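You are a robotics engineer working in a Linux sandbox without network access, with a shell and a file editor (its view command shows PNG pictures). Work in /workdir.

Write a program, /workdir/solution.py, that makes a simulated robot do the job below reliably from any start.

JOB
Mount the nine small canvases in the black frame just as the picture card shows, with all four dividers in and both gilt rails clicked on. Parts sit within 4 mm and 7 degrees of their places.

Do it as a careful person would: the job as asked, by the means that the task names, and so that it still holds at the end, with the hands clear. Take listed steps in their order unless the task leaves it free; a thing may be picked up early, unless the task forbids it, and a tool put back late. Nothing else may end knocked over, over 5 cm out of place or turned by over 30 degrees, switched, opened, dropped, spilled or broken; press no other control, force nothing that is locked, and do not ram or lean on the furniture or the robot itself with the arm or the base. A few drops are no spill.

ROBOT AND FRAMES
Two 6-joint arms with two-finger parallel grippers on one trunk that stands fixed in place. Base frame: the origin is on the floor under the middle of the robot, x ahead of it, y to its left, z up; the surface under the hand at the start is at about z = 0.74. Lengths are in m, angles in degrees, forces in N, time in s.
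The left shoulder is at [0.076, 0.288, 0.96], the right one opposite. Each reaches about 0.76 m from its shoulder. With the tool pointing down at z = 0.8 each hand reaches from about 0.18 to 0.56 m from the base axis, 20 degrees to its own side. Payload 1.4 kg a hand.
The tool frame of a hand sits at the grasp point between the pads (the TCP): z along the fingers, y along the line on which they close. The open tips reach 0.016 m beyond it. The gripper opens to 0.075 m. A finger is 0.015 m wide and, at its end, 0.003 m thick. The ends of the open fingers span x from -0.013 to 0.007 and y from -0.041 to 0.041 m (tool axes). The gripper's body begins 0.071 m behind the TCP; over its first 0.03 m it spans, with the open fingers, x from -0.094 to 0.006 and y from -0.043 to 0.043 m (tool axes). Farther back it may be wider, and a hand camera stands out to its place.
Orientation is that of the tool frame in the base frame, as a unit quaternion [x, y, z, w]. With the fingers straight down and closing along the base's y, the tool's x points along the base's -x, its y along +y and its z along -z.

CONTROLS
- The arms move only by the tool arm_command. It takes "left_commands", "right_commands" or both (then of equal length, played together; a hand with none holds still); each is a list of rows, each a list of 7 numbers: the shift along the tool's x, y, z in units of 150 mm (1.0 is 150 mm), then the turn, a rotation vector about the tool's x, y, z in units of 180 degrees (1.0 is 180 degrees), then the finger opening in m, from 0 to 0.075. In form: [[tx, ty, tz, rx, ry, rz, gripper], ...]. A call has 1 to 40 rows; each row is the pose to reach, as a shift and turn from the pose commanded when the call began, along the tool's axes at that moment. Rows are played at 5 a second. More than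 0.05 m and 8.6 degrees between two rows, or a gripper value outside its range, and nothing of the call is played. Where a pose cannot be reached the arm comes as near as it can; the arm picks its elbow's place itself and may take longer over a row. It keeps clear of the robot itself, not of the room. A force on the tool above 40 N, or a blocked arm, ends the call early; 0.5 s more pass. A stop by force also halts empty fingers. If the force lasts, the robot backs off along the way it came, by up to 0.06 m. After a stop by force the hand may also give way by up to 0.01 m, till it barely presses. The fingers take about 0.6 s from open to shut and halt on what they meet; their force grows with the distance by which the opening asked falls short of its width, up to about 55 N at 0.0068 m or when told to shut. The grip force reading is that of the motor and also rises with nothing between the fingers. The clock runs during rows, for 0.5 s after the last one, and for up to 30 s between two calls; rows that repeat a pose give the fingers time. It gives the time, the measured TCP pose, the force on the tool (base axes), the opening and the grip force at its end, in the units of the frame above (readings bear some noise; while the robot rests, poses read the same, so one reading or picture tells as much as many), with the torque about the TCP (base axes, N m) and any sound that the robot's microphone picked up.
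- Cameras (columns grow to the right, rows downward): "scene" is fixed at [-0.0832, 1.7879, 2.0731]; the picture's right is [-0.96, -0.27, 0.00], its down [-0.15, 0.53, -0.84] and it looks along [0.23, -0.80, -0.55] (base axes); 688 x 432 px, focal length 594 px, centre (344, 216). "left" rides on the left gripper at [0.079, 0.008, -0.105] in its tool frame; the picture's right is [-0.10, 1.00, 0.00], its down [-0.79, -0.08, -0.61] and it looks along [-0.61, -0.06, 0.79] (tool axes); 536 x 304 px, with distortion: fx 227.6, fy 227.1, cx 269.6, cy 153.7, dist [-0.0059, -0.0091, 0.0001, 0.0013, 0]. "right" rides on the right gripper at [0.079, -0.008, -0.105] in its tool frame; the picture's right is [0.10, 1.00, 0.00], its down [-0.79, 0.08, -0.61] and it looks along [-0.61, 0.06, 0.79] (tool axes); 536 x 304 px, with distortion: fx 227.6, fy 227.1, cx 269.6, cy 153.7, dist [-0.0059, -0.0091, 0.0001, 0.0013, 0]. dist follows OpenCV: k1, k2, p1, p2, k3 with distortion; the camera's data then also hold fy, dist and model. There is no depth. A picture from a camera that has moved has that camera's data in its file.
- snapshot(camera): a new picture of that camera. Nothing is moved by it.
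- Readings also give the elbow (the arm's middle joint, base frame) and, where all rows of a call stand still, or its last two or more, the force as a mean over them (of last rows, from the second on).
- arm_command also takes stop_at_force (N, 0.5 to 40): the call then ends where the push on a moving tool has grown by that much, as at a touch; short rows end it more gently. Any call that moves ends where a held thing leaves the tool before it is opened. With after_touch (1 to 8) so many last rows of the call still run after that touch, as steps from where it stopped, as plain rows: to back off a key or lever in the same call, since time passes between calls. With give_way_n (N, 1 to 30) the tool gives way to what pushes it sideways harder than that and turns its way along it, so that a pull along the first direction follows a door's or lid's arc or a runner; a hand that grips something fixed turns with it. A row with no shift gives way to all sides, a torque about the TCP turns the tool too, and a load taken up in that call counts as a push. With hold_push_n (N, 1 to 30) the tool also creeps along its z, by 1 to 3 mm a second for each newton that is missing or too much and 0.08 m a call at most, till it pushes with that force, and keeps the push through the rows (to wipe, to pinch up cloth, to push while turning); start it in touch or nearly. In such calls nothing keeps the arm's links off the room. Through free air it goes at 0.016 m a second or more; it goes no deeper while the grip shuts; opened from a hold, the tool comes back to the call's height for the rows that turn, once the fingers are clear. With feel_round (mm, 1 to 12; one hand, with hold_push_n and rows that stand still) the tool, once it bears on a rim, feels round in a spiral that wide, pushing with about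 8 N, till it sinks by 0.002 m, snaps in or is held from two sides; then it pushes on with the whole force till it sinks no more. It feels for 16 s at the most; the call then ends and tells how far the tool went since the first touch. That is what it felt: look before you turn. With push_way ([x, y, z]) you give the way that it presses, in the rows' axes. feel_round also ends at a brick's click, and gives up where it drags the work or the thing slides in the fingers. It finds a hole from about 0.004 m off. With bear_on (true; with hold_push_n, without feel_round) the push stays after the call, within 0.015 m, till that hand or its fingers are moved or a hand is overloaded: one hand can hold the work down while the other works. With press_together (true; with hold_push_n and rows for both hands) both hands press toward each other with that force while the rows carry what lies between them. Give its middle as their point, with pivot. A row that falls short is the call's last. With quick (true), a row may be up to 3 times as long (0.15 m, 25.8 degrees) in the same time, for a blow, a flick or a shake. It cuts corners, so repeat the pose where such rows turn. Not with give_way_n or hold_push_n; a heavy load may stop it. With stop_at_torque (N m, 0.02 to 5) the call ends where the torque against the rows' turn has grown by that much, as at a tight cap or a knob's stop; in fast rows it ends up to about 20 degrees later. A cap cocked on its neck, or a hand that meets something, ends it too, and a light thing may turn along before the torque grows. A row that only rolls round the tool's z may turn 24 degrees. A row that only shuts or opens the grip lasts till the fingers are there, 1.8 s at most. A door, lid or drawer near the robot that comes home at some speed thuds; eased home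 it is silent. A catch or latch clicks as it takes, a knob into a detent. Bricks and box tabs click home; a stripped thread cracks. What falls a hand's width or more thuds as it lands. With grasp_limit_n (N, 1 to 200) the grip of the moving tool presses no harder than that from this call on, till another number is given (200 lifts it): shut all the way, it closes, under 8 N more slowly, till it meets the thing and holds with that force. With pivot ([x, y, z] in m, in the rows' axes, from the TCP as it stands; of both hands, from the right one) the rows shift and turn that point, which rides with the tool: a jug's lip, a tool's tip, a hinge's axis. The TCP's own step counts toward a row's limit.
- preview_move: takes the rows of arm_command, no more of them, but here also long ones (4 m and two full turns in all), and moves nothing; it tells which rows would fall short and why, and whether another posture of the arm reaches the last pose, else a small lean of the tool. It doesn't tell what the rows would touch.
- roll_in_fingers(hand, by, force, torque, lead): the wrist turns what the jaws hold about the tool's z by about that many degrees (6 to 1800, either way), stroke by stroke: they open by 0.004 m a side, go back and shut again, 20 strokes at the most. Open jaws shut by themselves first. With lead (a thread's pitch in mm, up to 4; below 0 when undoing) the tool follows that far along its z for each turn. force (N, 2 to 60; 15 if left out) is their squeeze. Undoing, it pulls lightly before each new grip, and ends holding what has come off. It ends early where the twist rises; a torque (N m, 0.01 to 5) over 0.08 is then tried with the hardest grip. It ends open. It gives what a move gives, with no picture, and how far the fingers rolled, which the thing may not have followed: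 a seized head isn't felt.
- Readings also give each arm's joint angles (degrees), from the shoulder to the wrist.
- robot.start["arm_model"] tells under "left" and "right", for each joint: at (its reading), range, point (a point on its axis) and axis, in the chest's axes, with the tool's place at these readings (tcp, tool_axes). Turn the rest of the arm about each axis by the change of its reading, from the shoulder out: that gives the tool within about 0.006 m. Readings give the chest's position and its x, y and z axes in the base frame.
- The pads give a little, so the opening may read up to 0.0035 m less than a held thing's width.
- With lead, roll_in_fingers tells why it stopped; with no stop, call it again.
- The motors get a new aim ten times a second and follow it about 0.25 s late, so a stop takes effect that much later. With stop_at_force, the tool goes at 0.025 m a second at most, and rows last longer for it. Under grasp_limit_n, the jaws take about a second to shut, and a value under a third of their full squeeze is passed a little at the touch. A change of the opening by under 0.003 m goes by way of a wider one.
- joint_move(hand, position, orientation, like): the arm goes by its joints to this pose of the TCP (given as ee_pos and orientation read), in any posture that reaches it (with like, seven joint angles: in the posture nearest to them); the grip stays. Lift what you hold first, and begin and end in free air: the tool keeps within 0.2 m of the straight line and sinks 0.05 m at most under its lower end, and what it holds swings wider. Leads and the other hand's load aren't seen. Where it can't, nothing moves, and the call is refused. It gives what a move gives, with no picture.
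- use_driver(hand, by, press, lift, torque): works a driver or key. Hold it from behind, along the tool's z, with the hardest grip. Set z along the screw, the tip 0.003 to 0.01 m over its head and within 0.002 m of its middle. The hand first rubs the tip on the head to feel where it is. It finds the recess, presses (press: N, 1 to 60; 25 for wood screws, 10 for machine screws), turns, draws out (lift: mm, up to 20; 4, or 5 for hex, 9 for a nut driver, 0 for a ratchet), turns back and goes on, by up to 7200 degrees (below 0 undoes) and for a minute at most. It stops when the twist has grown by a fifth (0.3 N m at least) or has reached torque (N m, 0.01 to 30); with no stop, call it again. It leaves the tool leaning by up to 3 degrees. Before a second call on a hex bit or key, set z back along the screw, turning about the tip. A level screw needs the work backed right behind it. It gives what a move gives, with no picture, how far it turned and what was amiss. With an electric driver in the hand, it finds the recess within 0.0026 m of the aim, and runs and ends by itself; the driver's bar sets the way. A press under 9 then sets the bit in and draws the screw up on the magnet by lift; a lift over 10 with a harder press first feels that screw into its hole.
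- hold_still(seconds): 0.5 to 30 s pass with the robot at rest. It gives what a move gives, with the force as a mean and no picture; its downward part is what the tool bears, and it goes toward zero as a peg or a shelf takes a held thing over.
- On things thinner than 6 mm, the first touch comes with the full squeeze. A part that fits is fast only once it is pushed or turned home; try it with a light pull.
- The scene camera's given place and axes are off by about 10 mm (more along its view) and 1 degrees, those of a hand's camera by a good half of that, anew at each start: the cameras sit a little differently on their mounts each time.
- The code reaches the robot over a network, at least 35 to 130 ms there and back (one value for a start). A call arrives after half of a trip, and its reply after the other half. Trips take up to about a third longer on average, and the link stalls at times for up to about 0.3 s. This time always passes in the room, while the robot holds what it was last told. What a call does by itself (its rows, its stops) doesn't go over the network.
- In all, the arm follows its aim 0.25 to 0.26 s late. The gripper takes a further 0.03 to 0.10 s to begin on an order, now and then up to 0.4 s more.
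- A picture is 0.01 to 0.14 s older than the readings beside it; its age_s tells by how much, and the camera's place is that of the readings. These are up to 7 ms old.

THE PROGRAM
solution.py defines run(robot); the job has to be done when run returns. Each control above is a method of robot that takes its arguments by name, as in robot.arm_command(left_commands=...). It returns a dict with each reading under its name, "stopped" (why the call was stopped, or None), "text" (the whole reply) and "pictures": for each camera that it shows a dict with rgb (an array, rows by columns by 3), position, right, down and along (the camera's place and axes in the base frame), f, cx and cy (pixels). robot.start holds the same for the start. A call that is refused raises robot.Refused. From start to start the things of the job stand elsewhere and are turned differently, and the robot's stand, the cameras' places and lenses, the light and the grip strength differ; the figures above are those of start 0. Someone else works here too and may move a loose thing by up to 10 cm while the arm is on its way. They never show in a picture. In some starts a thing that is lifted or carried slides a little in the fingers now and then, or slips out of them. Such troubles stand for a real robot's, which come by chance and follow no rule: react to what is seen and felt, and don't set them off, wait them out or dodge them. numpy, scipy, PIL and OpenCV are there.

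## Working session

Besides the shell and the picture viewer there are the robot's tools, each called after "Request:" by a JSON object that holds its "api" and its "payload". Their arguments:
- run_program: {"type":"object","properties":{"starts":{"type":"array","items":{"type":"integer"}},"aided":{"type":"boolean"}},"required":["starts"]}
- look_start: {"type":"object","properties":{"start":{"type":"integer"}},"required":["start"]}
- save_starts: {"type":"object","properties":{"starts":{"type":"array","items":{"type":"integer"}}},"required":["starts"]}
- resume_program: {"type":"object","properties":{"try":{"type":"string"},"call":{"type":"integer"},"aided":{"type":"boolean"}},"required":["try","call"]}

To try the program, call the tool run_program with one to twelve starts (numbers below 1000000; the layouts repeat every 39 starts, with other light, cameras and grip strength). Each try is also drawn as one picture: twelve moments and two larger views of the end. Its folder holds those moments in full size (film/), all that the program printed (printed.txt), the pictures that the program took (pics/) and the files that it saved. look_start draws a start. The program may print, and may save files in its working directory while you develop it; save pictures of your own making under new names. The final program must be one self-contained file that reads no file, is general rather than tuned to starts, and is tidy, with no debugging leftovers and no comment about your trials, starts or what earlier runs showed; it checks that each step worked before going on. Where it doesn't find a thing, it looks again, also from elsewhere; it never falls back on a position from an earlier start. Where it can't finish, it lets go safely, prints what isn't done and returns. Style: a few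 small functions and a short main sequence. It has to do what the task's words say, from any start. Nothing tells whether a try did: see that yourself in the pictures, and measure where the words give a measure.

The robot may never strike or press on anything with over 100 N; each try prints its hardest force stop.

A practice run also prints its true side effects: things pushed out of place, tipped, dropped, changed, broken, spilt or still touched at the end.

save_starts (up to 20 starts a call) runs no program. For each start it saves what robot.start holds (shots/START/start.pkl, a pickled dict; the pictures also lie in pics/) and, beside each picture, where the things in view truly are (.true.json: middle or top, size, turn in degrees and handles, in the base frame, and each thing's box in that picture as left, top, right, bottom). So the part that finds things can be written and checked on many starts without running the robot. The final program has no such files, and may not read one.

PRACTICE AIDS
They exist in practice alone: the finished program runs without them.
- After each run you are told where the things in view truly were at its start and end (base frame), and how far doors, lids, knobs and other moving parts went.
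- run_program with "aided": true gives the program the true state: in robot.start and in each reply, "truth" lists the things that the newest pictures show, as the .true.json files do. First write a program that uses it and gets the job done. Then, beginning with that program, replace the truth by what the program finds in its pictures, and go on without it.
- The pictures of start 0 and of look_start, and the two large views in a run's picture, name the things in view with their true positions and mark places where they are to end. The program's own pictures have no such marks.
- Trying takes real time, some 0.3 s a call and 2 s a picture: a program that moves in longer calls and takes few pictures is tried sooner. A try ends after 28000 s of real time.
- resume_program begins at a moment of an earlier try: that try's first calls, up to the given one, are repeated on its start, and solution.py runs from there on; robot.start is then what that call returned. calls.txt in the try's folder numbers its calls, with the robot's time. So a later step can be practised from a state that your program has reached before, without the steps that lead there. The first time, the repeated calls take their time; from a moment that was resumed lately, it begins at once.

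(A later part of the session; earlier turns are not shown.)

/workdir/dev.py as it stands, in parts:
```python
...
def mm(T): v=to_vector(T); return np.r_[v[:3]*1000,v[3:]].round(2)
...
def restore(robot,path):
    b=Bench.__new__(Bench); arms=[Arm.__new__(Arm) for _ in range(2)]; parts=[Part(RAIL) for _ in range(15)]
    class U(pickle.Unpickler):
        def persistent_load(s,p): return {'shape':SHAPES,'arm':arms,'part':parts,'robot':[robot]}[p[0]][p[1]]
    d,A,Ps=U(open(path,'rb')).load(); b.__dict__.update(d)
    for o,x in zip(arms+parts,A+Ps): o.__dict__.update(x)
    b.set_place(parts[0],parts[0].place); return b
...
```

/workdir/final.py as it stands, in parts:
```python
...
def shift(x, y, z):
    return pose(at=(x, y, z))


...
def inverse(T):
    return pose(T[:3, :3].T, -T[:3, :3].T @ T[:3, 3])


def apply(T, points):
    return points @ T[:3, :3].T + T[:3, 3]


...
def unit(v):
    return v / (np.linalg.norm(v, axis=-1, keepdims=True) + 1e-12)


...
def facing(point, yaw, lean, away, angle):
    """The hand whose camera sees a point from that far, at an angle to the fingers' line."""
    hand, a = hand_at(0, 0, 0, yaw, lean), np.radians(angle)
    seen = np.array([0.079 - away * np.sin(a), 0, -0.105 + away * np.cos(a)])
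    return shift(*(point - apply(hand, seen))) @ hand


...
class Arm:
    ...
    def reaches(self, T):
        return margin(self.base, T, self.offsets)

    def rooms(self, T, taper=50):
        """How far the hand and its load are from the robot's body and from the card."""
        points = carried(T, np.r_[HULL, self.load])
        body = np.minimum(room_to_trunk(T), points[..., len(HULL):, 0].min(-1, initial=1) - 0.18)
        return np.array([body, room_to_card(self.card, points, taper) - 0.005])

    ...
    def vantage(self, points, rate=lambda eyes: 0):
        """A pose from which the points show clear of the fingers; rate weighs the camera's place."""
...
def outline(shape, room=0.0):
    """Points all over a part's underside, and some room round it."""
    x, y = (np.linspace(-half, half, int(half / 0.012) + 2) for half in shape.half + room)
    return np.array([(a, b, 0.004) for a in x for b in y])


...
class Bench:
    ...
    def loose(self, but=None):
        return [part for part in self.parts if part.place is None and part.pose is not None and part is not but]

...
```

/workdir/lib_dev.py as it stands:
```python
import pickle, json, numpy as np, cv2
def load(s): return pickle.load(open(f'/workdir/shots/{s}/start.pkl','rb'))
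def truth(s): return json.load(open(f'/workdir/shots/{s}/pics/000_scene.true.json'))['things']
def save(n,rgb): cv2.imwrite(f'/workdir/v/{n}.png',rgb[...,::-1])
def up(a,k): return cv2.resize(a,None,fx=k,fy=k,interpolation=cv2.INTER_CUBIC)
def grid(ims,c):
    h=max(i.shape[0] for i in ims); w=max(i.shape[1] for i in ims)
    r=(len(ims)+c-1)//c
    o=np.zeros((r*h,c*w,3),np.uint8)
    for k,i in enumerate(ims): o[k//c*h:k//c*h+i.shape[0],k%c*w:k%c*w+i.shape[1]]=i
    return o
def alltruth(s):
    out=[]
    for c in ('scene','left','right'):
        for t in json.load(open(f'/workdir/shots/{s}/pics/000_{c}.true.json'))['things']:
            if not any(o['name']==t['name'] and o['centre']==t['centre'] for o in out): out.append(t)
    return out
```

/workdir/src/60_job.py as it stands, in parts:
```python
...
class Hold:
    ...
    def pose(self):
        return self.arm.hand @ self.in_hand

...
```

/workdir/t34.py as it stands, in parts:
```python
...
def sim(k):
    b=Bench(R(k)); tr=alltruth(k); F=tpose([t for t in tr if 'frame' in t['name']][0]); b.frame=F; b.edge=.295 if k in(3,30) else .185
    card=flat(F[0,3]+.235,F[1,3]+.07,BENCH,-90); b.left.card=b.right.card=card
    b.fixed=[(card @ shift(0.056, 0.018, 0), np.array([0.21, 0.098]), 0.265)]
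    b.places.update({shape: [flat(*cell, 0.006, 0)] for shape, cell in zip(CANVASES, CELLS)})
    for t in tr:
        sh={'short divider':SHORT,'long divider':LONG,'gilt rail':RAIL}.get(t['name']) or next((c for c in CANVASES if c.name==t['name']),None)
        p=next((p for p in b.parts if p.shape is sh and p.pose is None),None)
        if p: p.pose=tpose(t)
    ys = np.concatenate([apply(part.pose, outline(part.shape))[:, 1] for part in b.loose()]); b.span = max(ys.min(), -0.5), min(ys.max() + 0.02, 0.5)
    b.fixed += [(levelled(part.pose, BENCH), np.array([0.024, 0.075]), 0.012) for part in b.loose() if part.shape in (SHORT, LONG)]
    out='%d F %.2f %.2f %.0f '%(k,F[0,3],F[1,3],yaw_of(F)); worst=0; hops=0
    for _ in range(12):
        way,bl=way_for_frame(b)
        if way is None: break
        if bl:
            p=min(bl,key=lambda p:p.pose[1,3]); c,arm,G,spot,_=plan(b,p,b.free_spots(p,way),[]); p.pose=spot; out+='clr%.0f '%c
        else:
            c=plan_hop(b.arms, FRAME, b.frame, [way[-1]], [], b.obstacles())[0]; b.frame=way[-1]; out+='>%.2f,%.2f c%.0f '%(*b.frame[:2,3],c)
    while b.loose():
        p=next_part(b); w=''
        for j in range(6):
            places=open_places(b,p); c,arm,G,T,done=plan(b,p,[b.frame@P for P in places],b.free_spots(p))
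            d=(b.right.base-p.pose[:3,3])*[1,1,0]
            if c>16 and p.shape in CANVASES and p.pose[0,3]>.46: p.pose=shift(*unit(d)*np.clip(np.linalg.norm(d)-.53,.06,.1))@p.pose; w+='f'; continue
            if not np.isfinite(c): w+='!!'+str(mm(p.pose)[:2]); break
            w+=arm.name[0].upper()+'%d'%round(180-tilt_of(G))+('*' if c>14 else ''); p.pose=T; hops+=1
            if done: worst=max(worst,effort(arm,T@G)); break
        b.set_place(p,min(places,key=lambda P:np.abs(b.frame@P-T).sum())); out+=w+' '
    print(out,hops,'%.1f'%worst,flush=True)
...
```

```bash
cd /workdir && for d in runs/0[12]*; do if [ -f $d/log.txt ] && grep -q "   fetch" $d/log.txt; then echo == $d; grep -A6 "   fetch" $d/log.txt | grep "fetch\|found\|loose" | head -8 | cut -c1-150; fi; done; sed -i 's/b.obstacles())\[0\]/b.obstacles(),0)[0]/' t34.py; (python3 t34.py $(seq 0 2 38) > o1.txt & python3 t34.py $(seq 1 2 38) > o2.txt; wait; cat o1.txt o2.txt | sort -n)
```

```text
== runs/022_start0
   fetch [ 752.64 -271.12  738.08   -1.41   -0.54  154.59] 0.6333333333333333 19 22.521076296475535
    loose 0.92 [-8.5   2.68 -3.64  0.2   0.65 -0.99] n 241
   fetch [ 750.86 -275.29  738.31   -0.92   -0.45  154.48] 0.6333333333333333 19 24.201826542958088
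    loose 0.92 [-10.41   1.74  -3.72   0.08   0.34  -0.79] n 245
   fetch [ 751.62 -274.82  738.59   -0.37   -0.62  154.71] 0.6333333333333333 19 23.527774225258845
    loose 0.91 [-9.    2.04 -2.94  0.22  0.19 -0.63] n 249
   fetch [ 752.21 -274.74  739.     -0.33   -0.59  154.71] 0.6333333333333333 19 23.002980972044114
    loose 0.91 [-9.    2.09 -3.05  0.15  0.51 -1.11] n 253
== runs/023_start0
   fetch [ 752.73 -271.48  738.59   -1.39   -0.54  154.91] 1.75 [15 50 90] 25.486900370961408 [0.36 0.05]
    loose 0.89 [ 0.17  0.65  0.86 -0.26  0.55 -0.35]  T(7 3 2 tilt 0/1) n 165
   fetch [ 752.41 -273.41  737.84   -1.33   -0.78  154.79] 1.2 [ 0 60 90] 19.36418464371475 [0.32 0.03]
    loose 0.62 [ 1.41  1.83  3.23 -0.1   0.33 -0.09]  T(4 1 -0 tilt 0/1) n 169
== runs/023_start12
   fetch [ 706.82 -100.91  738.39   -0.39   -0.82   32.34] 0.7000000000000001 [ 0 35 90] 16.222800527951613 [0.34 0.05]
   fetch [ 704.61 -540.91  738.     -0.18   -0.46   54.  ] 0.8 [ 0 40 90] 24.12493022237139 [0.32 1.84]
    loose 0.84 [-1.57  1.7   1.78 -0.8   0.26 -0.09]  T(-0 3 2 tilt 0/1) n 168
== runs/026_start3
   fetch [ 761.51 -352.53  739.52    0.04   -1.07  -67.46] 0.9 [ 0 45 90] 17.221940112545795 [0.36 0.07]
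  found tree canvas [ 765.56 -352.8   733.48    0.23   -0.02  -66.7 ] 0.86 
   fetch [ 764.12 -350.98  742.66   -1.54   -0.18  112.88] 0.9 [ 0 45 90] 14.54904081583041 [0.36 0.07]
  found tree canvas [ 765.11 -352.15  733.27    0.16    0.09  -66.92] 0.86 
   fetch [ 765.37 -352.45  737.3     0.01   -0.94  -67.11] 0.9 [ 0 45 90] 12.573195046599402 [0.36 0.06]
    loose -1.32 [-1.66 -0.36  2.16  0.35 -0.18  0.4 ] [-1.47 -1.68 -1.63 -1.91] T(-1 -11 1 tilt 0/1) n 169
  found tree canvas [ 762.91 -351.42  740.07   -1.13   -0.05  112.82] 0.60 
   fetch [ 762.91 -351.42  740.07   -1.13   -0.05  112.82] 0.9 [ 0 45 90] 15.809146681327867 [0.36 0.07]
0 F 0.46 -0.03 -89 >0.38,-0.03 c0 L0 L0 L0 L0 R10 R0 R0R0 R0 R0 R10L10 R20 R40L0 L0 L16  17 0.7
1 F 0.44 -0.12 -90 clr0 >0.38,-0.12 c0 L8 L16 L8 L16 R13 R0 R13 R0 R0 R0 R20 fR40R0 R30 L0 L0R8  17 1.6
2 F 0.47 0.02 -92 >0.38,-0.00 c0 L0 L0 L0 L0 R0R10 R0 R0 R10 R0R10 R20 R10 R30R0 R40L0 L0 L8  19 0.7
3 F 0.54 -0.14 -90 >0.40,-0.14 c0 L8 L24 L8 L16 R10 R0 R0 R10 R10 R20R0 fR30R0 fR30 fR40R0 L0 L0R8  19 1.6
4 F 0.43 0.02 -94 >0.40,0.02 c0 L0 L0 L0 L0 R0 R13R10 R0L0 R13R10 R10 R0 R20 R40L0 L0 L8  18 0.7
5 F 0.37 -0.05 -91 L0 L0 L0 L0 R0 R0 R0 R0 R13 R0R10 R10 fR30R0 R40R0 L0 L16  18 1.4
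6 F 0.48 -0.05 171 clr0 clr3 >0.38,-0.01 c0 L0 L0 L0 L0 R10 R0 R0 R0 R0R0 R13 R20 R20R20 L20 L16 L16  17 1.1
7 F 0.34 -0.04 178 >0.36,-0.04 c0 L0 L0 L0 L0 R13R0 R13R0 R0 R10 R0 R0 R0 R0 R10 L0 L0R8  18 3.0
8 F 0.39 0.07 -86 L0 L0 L0 L0 R0 R10 R0L10 R10 R10 R20 R10 R20L10 ffR10 L0 L8  17 0.8
9 F 0.52 -0.04 -100 clr0 clr0 >0.38,-0.02 c0 L0 L0 L0 L0 R0 R10 R0 R10 R0 R10 R10R0 L0 fR20L0 L0 L8  17 1.3
10 F 0.42 0.07 -93 L0 L0 L0 L0 R10 R0L0 R0L10 L13L0 R20 R0 R0R10 R10 fR30L0 L0 L8  20 0.9
11 F 0.44 0.01 -90 clr0 >0.38,0.02 c0 L0 L0 L0 L0 R0R0 R0 R10 R0 R10 R20 R10 L0L20 R30L0 L0 L8  18 0.7
12 F 0.45 -0.09 -95 >0.37,-0.03 c0 L0 L0 L0 L0 R0 R0R0 R0 R0 R20 R30L10 R30 ffR26R0 fR30L0 L0 L16  19 1.6
13 F 0.45 0.03 91 >0.38,0.01 c0 L0 L0 L0 L0 R13R10 R0 R0R0 R20 R0 R10 R10R0 R20R0 R30R0 L0 L8  20 0.7
14 F 0.47 -0.09 -88 >0.38,-0.09 c0 L8 L8 L8 L8 R0 R0 R0R0 R0 R10 fR40R0 fR20R0 fR20 fR30R0 L0 L8R8  20 0.7
15 F 0.46 -0.13 -85 clr0 >0.38,-0.13 c0 R8 R24R0 R0 L16 R0 R0 R0 R0 R0 R0 R10R0 R40R0 fR20R0 L0 L32R0  20 0.4
16 F 0.51 0.02 -93 clr0 >0.38,-0.02 c0 L0 L0 L0 L0 R0 R0 R0 R0 R10 L0 R20 R30R10 R40L0 L0 L16  17 0.7
17 F 0.44 -0.09 -90 >0.38,-0.08 c0 L0 L8 L0 L8 R0 R0 R0 R0 R0 R0R0 R20 R40*R0 R40R10 L0 L24R0  19 0.7
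18 F 0.34 -0.04 -90 >0.36,-0.04 c0 L8 L0 L8 L8 R0 R0R0 R0 R0 R10 R0R10 fR30R0 R20L0 fL40R0 L0 L0R16  21 0.4
19 F 0.46 0.07 -90 clr0 >0.38,0.03 c0 L0 L0 L0 L0 R0R10 R0 R10 R10 R0 R0 R10L10 L0L10 R40L0 L0 L8  19 0.7
20 F 0.48 -0.03 -92 >0.38,-0.03 c0 L0 L0 L0 L0 R10 R0 R0 R0 R0 R0 R10 R30R10 fR30 L0 L16  16 1.6
21 F 0.49 -0.03 -89 clr0 >0.38,-0.03 c0 L0 L0 L0 L0 R0 R0 R0 R10 R0R10 R10 L0 R20 R30 L0 L16  16 1.6
22 F 0.41 -0.14 -91 R8 L32 R0 R16 R13 R13 R13 R0 R10 R0 R0 fR30R0 R20 L8 L0R0  17 3.3
23 F 0.39 -0.09 -90 L0 L8 L0 L8 R13 R13 R0 R0 R0R0 R0 R30 R0 fR40*R10 L0 L0L0R0  19 1.6
24 F 0.45 0.01 -80 >0.38,-0.01 c0 L0 L0 L0 L0 R10L0 R0R0 R0 R10 R0R0 R10 R10L0 R30 fR20R0 L0 L16  20 1.6
25 F 0.44 -0.05 -91 >0.40,-0.03 c0 L0 L0 L0 L0 R0R10 R0R20 R0 R10 R0 R20 R10 R20R0 fR40*L0 L8 L0R0  20 0.7
26 F 0.46 0.02 -91 clr0 >0.38,0.00 c0 L0 L0 L0 L0 R0 R0 R0R10 R0 R20 R0 R10 R20L0 R10 L0 L8  17 0.7
27 F 0.52 -0.03 -87 clr0 clr0 >0.38,-0.03 c0 L0 L0 L0 L0 R0 R13 R0 R0 R10 R0 R10 R10R0 R30R10 L0 L16  17 0.9
28 F 0.57 0.02 -93 clr0 >0.38,-0.00 c1 L0 L0 L0 L0 R0 R10 R0 R0R10 R0R0 R10 R20 R30L10 fR30 L0 L8  18 1.6
29 F 0.50 -0.15 88 clr0 >0.38,-0.13 c0 L8 L0R0 L8 L16 R0 R0 R0 R0R0 R0 R10R0 R10 R20 R40R0 L0 L0R8  20 0.7
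30 F 0.58 -0.09 2 clr0 >0.40,-0.09 c0 L8 L8 L8 L16 R0R10 R0 R0 R0 R10R10 R10 R30 R40L0 R40R0 L8 L16R8  20 1.6
31 F 0.48 0.03 -89 >0.38,0.01 c0 L0 L0 L0 L0 R0 R0R0 R0 R0 R0R0 R10R0 R30L0 R20L0 R30 L0 L8  20 1.6
32 F 0.44 0.02 -88 >0.38,0.02 c0 L0 L0 L0 L0 R0 R0 R10 L20 R0R0 R10 R10 R10R10 R30L0 L0 L8  18 0.7
33 F 0.46 0.02 -92 >0.38,0.00 c0 L0 L0 L0 L0 R13R10 R0 R0 R10 R10 R0R0 R20 R13R0 R40R0 L0 L8  19 0.7
34 F 0.43 -0.09 -92 >0.38,-0.07 c0 L0 L8 L0 L8 R0 R0 R0 R0 R0 R0 R10R0 R30 R40R10 L0 L0R16  18 1.6
35 F 0.54 -0.04 -90 clr0 >0.38,-0.01 c0 L0 L0 L0 L0 R0R0 R0 R10 R0 R10 R10 R20 R40L10 fR30R0 L0 L16  18 0.7
36 F 0.50 -0.13 -85 clr0 >0.38,-0.13 c0 L8 L0R16 L8 L16 R0R0 R0 R0 R0 R0 R10 R30R0 fR20 fR30R0 L0 L0R8  20 0.7
37 F 0.39 -0.09 -90 L0 L8 L0 L8 R13R0 R13R0 R13 R0 R0 R0R0 R10 R10 fR30 L0 L0L0R0  20 1.6
38 F 0.54 -0.09 -90 clr0 >0.38,-0.08 c0 L0 L8 L0 L8 R0 R0 R0 R10 R0 R10R0 R40R0 R40R10 fR20R0 L0 L0R16  20 0.4
```

```bash
cd /workdir && for d in runs/023_start0 runs/023_start12 runs/024* runs/025* runs/026_start1 runs/026_start5 runs/026_start2 ; do echo == $d; grep -A9 "   fetch" $d/log.txt | grep -v "settle\|frame\|CHECK" | head -24 | cut -c1-170; done; grep -n CHECKPOINT runs/026_start3/log.txt | sed -n 14,24p
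```

```text
== runs/023_start0
   fetch [ 752.73 -271.48  738.59   -1.39   -0.54  154.91] 1.75 [15 50 90] 25.486900370961408 [0.36 0.05]
  located barn canvas [ 752.85 -272.89  736.99   -0.51   -0.59  155.14] 0.86 False
1116 PLAN barn canvas inf left side -0 lean 26 [ 753. -273.  737.  155.] [392. -91. 747. -86.] True
    loose 0.89 [ 0.17  0.65  0.86 -0.26  0.55 -0.35]  T(7 3 2 tilt 0/1) n 165
   fetch [ 752.41 -273.41  737.84   -1.33   -0.78  154.79] 1.2 [ 0 60 90] 19.36418464371475 [0.32 0.03]
  located barn canvas [ 652.92 -275.81  736.88   -0.29    0.2   154.42] 0.90 False
1149 PLAN barn canvas 4.6 right side 180 lean 30 [ 653. -276.  737.  154.] [392. -91. 747. -86.] True
    loose 0.62 [ 1.41  1.83  3.23 -0.1   0.33 -0.09]  T(4 1 -0 tilt 0/1) n 169
    at 0.53 [ 0.23  1.31 -0.03 -0.13 -0.67  0.2 ] T(3 2 0 tilt 0/0) n 170
    gap 48.8
    held 0.69 [-0.51  0.26 -0.76 -0.15  1.39  0.02] T(-4 -3 -1 tilt 1/1) n 171
== runs/023_start12
   fetch [ 706.82 -100.91  738.39   -0.39   -0.82   32.34] 0.7000000000000001 [ 0 35 90] 16.222800527951613 [0.34 0.05]
  located lake canvas [ 618.76 -128.46  735.2    -0.06   -0.42   31.34] 0.87 False
976 PLAN lake canvas 5.2 right side -0 lean 30 [ 619. -128.  735.   31.] [363. 140. 740.  -5.] False
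    loose 0.91 [-2.04  2.36  3.1   0.04 -0.51 -0.18]  T(-3 -1 2 tilt 0/1) n 148
--
   fetch [ 704.61 -540.91  738.     -0.18   -0.46   54.  ] 0.8 [ 0 40 90] 24.12493022237139 [0.32 1.84]
  located mountain canvas [ 616.21 -507.5   736.74    0.03    0.27   53.48] 0.94 False
1136 PLAN mountain canvas 5.6 right side -90 lean 30 [ 616. -508.  737.   53.] [ 363. -460.  740.  114.] False
    loose 0.84 [-1.57  1.7   1.78 -0.8   0.26 -0.09]  T(-0 3 2 tilt 0/1) n 168
    at 0.70 [-1.33 -1.   -1.05 -0.4  -0.61 -0.1 ] T(0 3 1 tilt 0/1) n 169
== runs/024_start18
== runs/025_start18
== runs/026_start1
== runs/026_start5
== runs/026_start2
341:CHECKPOINT 391 barn canvas
362:CHECKPOINT 412 lake canvas
371:CHECKPOINT 424 lake canvas
398:CHECKPOINT 449 tree canvas
402:CHECKPOINT 453 tree canvas
412:CHECKPOINT 468 tree canvas
416:CHECKPOINT 472 tree canvas
427:CHECKPOINT 488 tree canvas
431:CHECKPOINT 494 tree canvas
436:CHECKPOINT 498 tree canvas
440:CHECKPOINT 502 tree canvas
```

```bash
cd /workdir && cat > t39.py <<'E'
exec(open('dev.py').read())
def say(*a): pass
b=restore(None,'runs/026_start3/state_449.pkl')
arm=b.right
def lk(*ch): 
    global LOOKS,CH
    CH=list(itertools.product(*ch)); LOOKS=np.array([facing(np.zeros(3),*c) for c in CH])
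def test():
  for p in b.loose():
    if p.shape in CANVASES:
        pts=apply(p.pose,outline(p.shape,0.03)); t=time.time(); T=arm.vantage(pts); t=time.time()-t
        k=np.argmin(np.abs(shift(*pts.mean(0))@LOOKS-T).sum((1,2)))
        cam=T@arm.mount; s=apply(inverse(cam),p.pose[:3,3])
        print(p.shape.name,mm(p.pose)[:2],CH[k],'hand',mm(T)[:3],'px',(s[:2]/s[2]*227+[269,153]).round(),'d %.2f'%np.linalg.norm(s),'elev %.0f'%np.degrees(np.arcsin(unit(cam[:3,3]-p.pose[:3,3])[2])),'reach %.0f'%arm.reaches(T),arm.rooms(T,2.5),'t %.2f'%t)
lk(range(0, 360, 15), (-10, 0, 12, 24, 36), (0.19, 0.23, 0.27, 0.32, 0.38, 0.45), (14, 21, 28)); test()
lk(range(0, 360, 15), (-10, 0, 12, 24, 36, 48), (0.19, 0.23, 0.27, 0.32, 0.38, 0.45, 0.55), (5,14, 21, 28)); test()
print(mm(arm.card), arm.offsets)
E
python3 t39.py; sed -n 398,412p runs/026_start3/log.txt | cut -c1-170
```

```text
mountain canvas [ 726.06 -567.72] (315, 36, 0.27, 28) hand [ 643.28 -484.95  820.62] px [265. 108.] d 0.26 elev 27 reach 10 [0.32 0.42] t 0.02
tree canvas [ 762.28 -352.09] (330, 36, 0.27, 28) hand [ 660.91 -293.59  816.96] px [265. 108.] d 0.26 elev 27 reach 22 [0.33 0.05] t 0.02
field canvas [ 807.21 -453.7 ] (330, 36, 0.32, 28) hand [ 666.88 -372.7   843.81] px [264. 109.] d 0.31 elev 27 reach 11 [0.34 0.19] t 0.02
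mountain canvas [ 726.06 -567.72] (315, 48, 0.23, 21) hand [ 666.77 -508.43  811.65] px [269.  76.] d 0.22 elev 23 reach 26 [0.33 0.43] t 0.04
tree canvas [ 762.28 -352.09] (315, 48, 0.27, 21) hand [ 676.59 -266.43  822.32] px [268.  77.] d 0.26 elev 22 reach 16 [0.34 0.03] t 0.04
field canvas [ 807.21 -453.7 ] (330, 48, 0.27, 21) hand [ 702.22 -393.11  827.26] px [268.  77.] d 0.26 elev 22 reach 23 [0.35 0.19] t 0.04
[797.   -1.  740.   -0.   -0.  -92.5] [-0.    0.03  0.42 -2.46 -0.25  1.23]
CHECKPOINT 449 tree canvas
991 PLAN tree canvas inf left side -0 lean 26 [ 762. -352.  733.  -66.] [ 319. -146.  747.  -89.] True 
    loose -1.08 [ 1.37 -0.67  5.8   0.51 -0.92 -0.78] [-1.23 -1.52 -1.37 -1.7 ] T(-4 -9 1 tilt 0/1) n 153
  found tree canvas [ 761.51 -352.53  739.52    0.04   -1.07  -67.46] 0.60 
CHECKPOINT 453 tree canvas
998 PLAN tree canvas inf left side -0 lean 26 [ 762. -353.  740.  -67.] [ 319. -146.  747.  -89.] True 
    anchor right False [14.76 -3.19  9.32  0.57  2.21 -0.39]
    anchored [ 2.97 -1.79  2.69  0.18  0.45 -0.08]
    loose -1.37 [-2.08  2.38 -0.01  0.33 -0.29  1.03] [-1.52 -1.91 -1.79 -2.13] T(-0 -12 1 tilt 0/1) n 155
   fetch [ 761.51 -352.53  739.52    0.04   -1.07  -67.46] 0.9 [ 0 45 90] 17.221940112545795 [0.36 0.07]
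      settle [-1.17  0.61 -3.27  0.34  0.26 -0.13]
      settle [ 1.14 -0.3   2.37 -0.18 -0.15 -0.  ]
      settle [-0.38  0.3  -0.25  0.01 -0.05  0.17]
  found tree canvas [ 765.56 -352.8   733.48    0.23   -0.02  -66.7 ] 0.86 
CHECKPOINT 468 tree canvas
```

```bash
cd /workdir && cat pv.py; python3 pv.py 026_start3 153 154 155 156
```

```text
exec(open('dev.py').read())
import sys
d=glob.glob('runs/'+sys.argv[1])[0]; V=views(d); K=1.5 if len(sys.argv)<9 else 1
ims=[]
for k in sys.argv[2:]:
    im=cv2.resize(mkview(V[int(k)]).picture['rgb'],None,fx=K,fy=K,interpolation=cv2.INTER_CUBIC); im=(255*(im/255.)**.7).astype(np.uint8)
    cv2.putText(im,k+' '+V[int(k)]['tag'],(4,14),0,.5,(255,255,0)); ims.append(im)
wr('v/a.png',grid(ims,2 if K>1 else 3))
```

View /workdir/v/a.png

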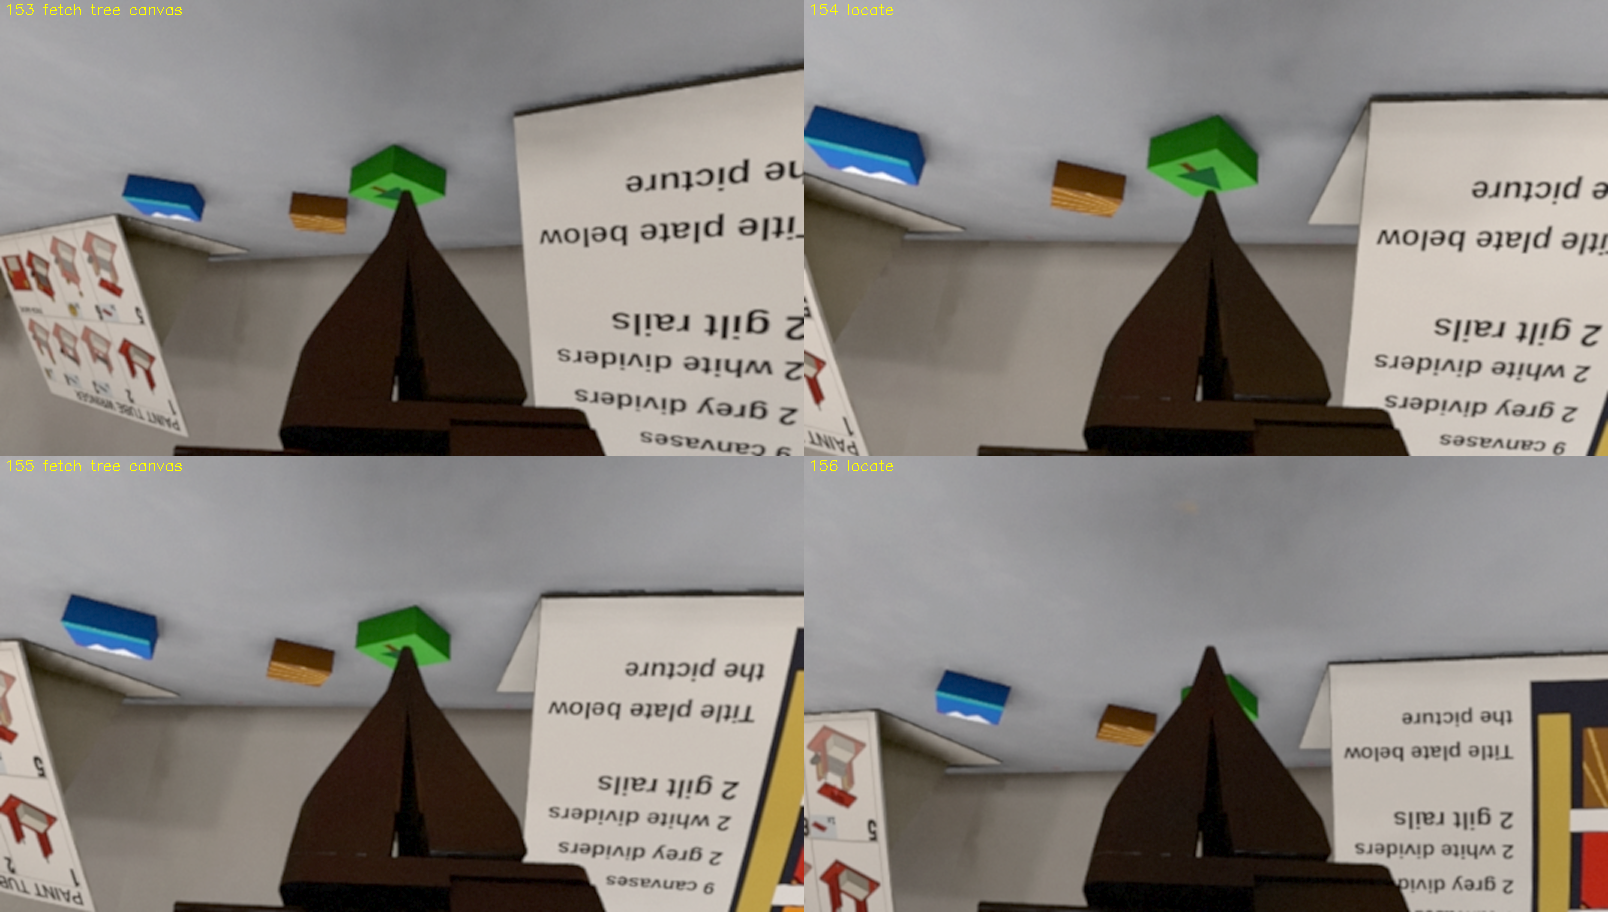

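```bash
cd /workdir && grep -B42 -A6 "TROUBLE the left" runs/026_start3/log.txt | cut -c1-170
```

```text
      settle [-0.27  0.02  0.94 -0.15 -0.01  0.05]
    frame 0.76 [-1.17  0.08 -0.36  0.07  0.12  0.1 ]
    held 0.99 [ 0.17 -0.07 -0.02 -0.08 -0.12 -0.04] T(-3 -6 -1 tilt 10/9) n 85
   line up 2 [-0.1  -1.39  1.43 -0.4   0.14 -0.03]
      settle [-0.08  0.45 -0.17 -0.01 -0.1   0.13]
      settle [-0.97 -0.17  0.92  0.01  0.05  0.03]
      settle [ 0.82 -0.34  0.21 -0.05 -0.04 -0.13]
      settle [-0.37 -0.67  1.2  -0.07  0.14  0.01]
    frame 0.74 [-0.08 -0.96  0.33  0.    0.03  0.13]
    held 0.99 [ 0.18 -0.06 -0.02 -0.05 -0.12 -0.04] T(-4 -6 -2 tilt 10/9) n 86
   line up 3 [ 0.63 -1.02  0.81 -0.24  0.19 -0.15]
      settle [ 0.04  1.18 -1.79  0.17  0.13  0.1 ]
      settle [ 0.15 -1.04  0.84 -0.16 -0.23 -0.2 ]
      settle [ 0.04  0.16 -1.1  -0.01  0.14  0.17]
    frame 0.73 [-1.88  1.09 -0.51  0.06  0.17  0.18]
   stroke 0 [ 9.05  0.17  5.28  1.4  -0.01 -0.32] [] TRUE(-0 -9 z 5..5 yaw 0) n 87
    frame 0.76 [ 1.37 -1.33  0.41  0.09 -0.28 -0.18]
    held 0.99 [-0.22 -0.15 -0.02 -0.05 -0.11 -0.14] T(-4 -6 -1 tilt 9/9) n 88
   line up 0 [-2.04  2.18 -2.68  0.47  0.91 -0.16]
      settle [-0.    0.77 -0.24  0.11  0.12 -0.  ]
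      settle [-0.71 -0.45 -1.24  0.    0.06  0.16]
      settle [ 0.1  -1.44  1.59 -0.3  -0.3  -0.22]
      settle [ 0.1  -0.04  0.56  0.02  0.04  0.  ]
    frame 0.78 [-0.66  0.14  0.13 -0.15  0.06 -0.01]
    held 0.99 [ 0.14  0.   -0.01 -0.05 -0.08  0.02] T(-3 -7 -2 tilt 10/10) n 89
   line up 1 [-0.01 -0.81  0.5  -0.11 -0.06  0.04]
      settle [ 0.57  0.34  0.5  -0.04 -0.3   0.06]
      settle [ 0.18 -0.28  0.14  0.12  0.2   0.25]
    frame 0.73 [-0.82  0.92 -0.31  0.03  0.1   0.26]
    held 0.99 [ 0.1   0.   -0.01 -0.04 -0.09  0.01] T(-3 -7 -1 tilt 10/9) n 90
   line up 2 [-0.49 -1.27  0.38 -0.07  0.27 -0.  ]
      settle [-0.62  0.35 -0.76  0.07  0.28  0.16]
      settle [-0.23  0.86 -1.04  0.33  0.18  0.03]
      settle [-0.42 -0.24 -1.65  0.    0.18  0.  ]
      settle [ 0.78 -0.14  1.98  0.01 -0.15 -0.11]
    frame 0.75 [-0.82 -0.55 -0.01 -0.   -0.04  0.08]
    held 1.00 [ 0.14  0.   -0.01 -0.03 -0.1   0.02] T(-4 -7 -1 tilt 10/10) n 91
   line up 3 [ 1.57 -1.17  1.74 -0.08 -0.12 -0.17]
      settle [ 0.74 -0.82  1.81 -0.23 -0.12 -0.12]
      settle [ 0.12  0.79 -1.19  0.08  0.07  0.13]
      settle [-1.08  0.99 -2.88  0.09  0.05 -0.03]
      settle [ 0.03 -1.04  1.72 -0.09 -0.09  0.14]
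  TROUBLE the left arm does not reach there
      settle [-0.56  0.7  -0.01  0.15  0.09 -0.02]
   set down [-1.59 -1.29 -0.05 -0.25 -0.34 -0.15]
CHECKPOINT 280 white divider
630 PLAN white divider 0.3 right side 90 lean 8 [389.  99. 740. -14.] [ 426. -158.  748.    1.] True 
    loose 0.98 [-3.46 12.75 -0.17  0.12  0.59  0.56] ends 0.58 T(1 -10 0 tilt 0/1) n 92
    dip 0.05 shown 1.00
```

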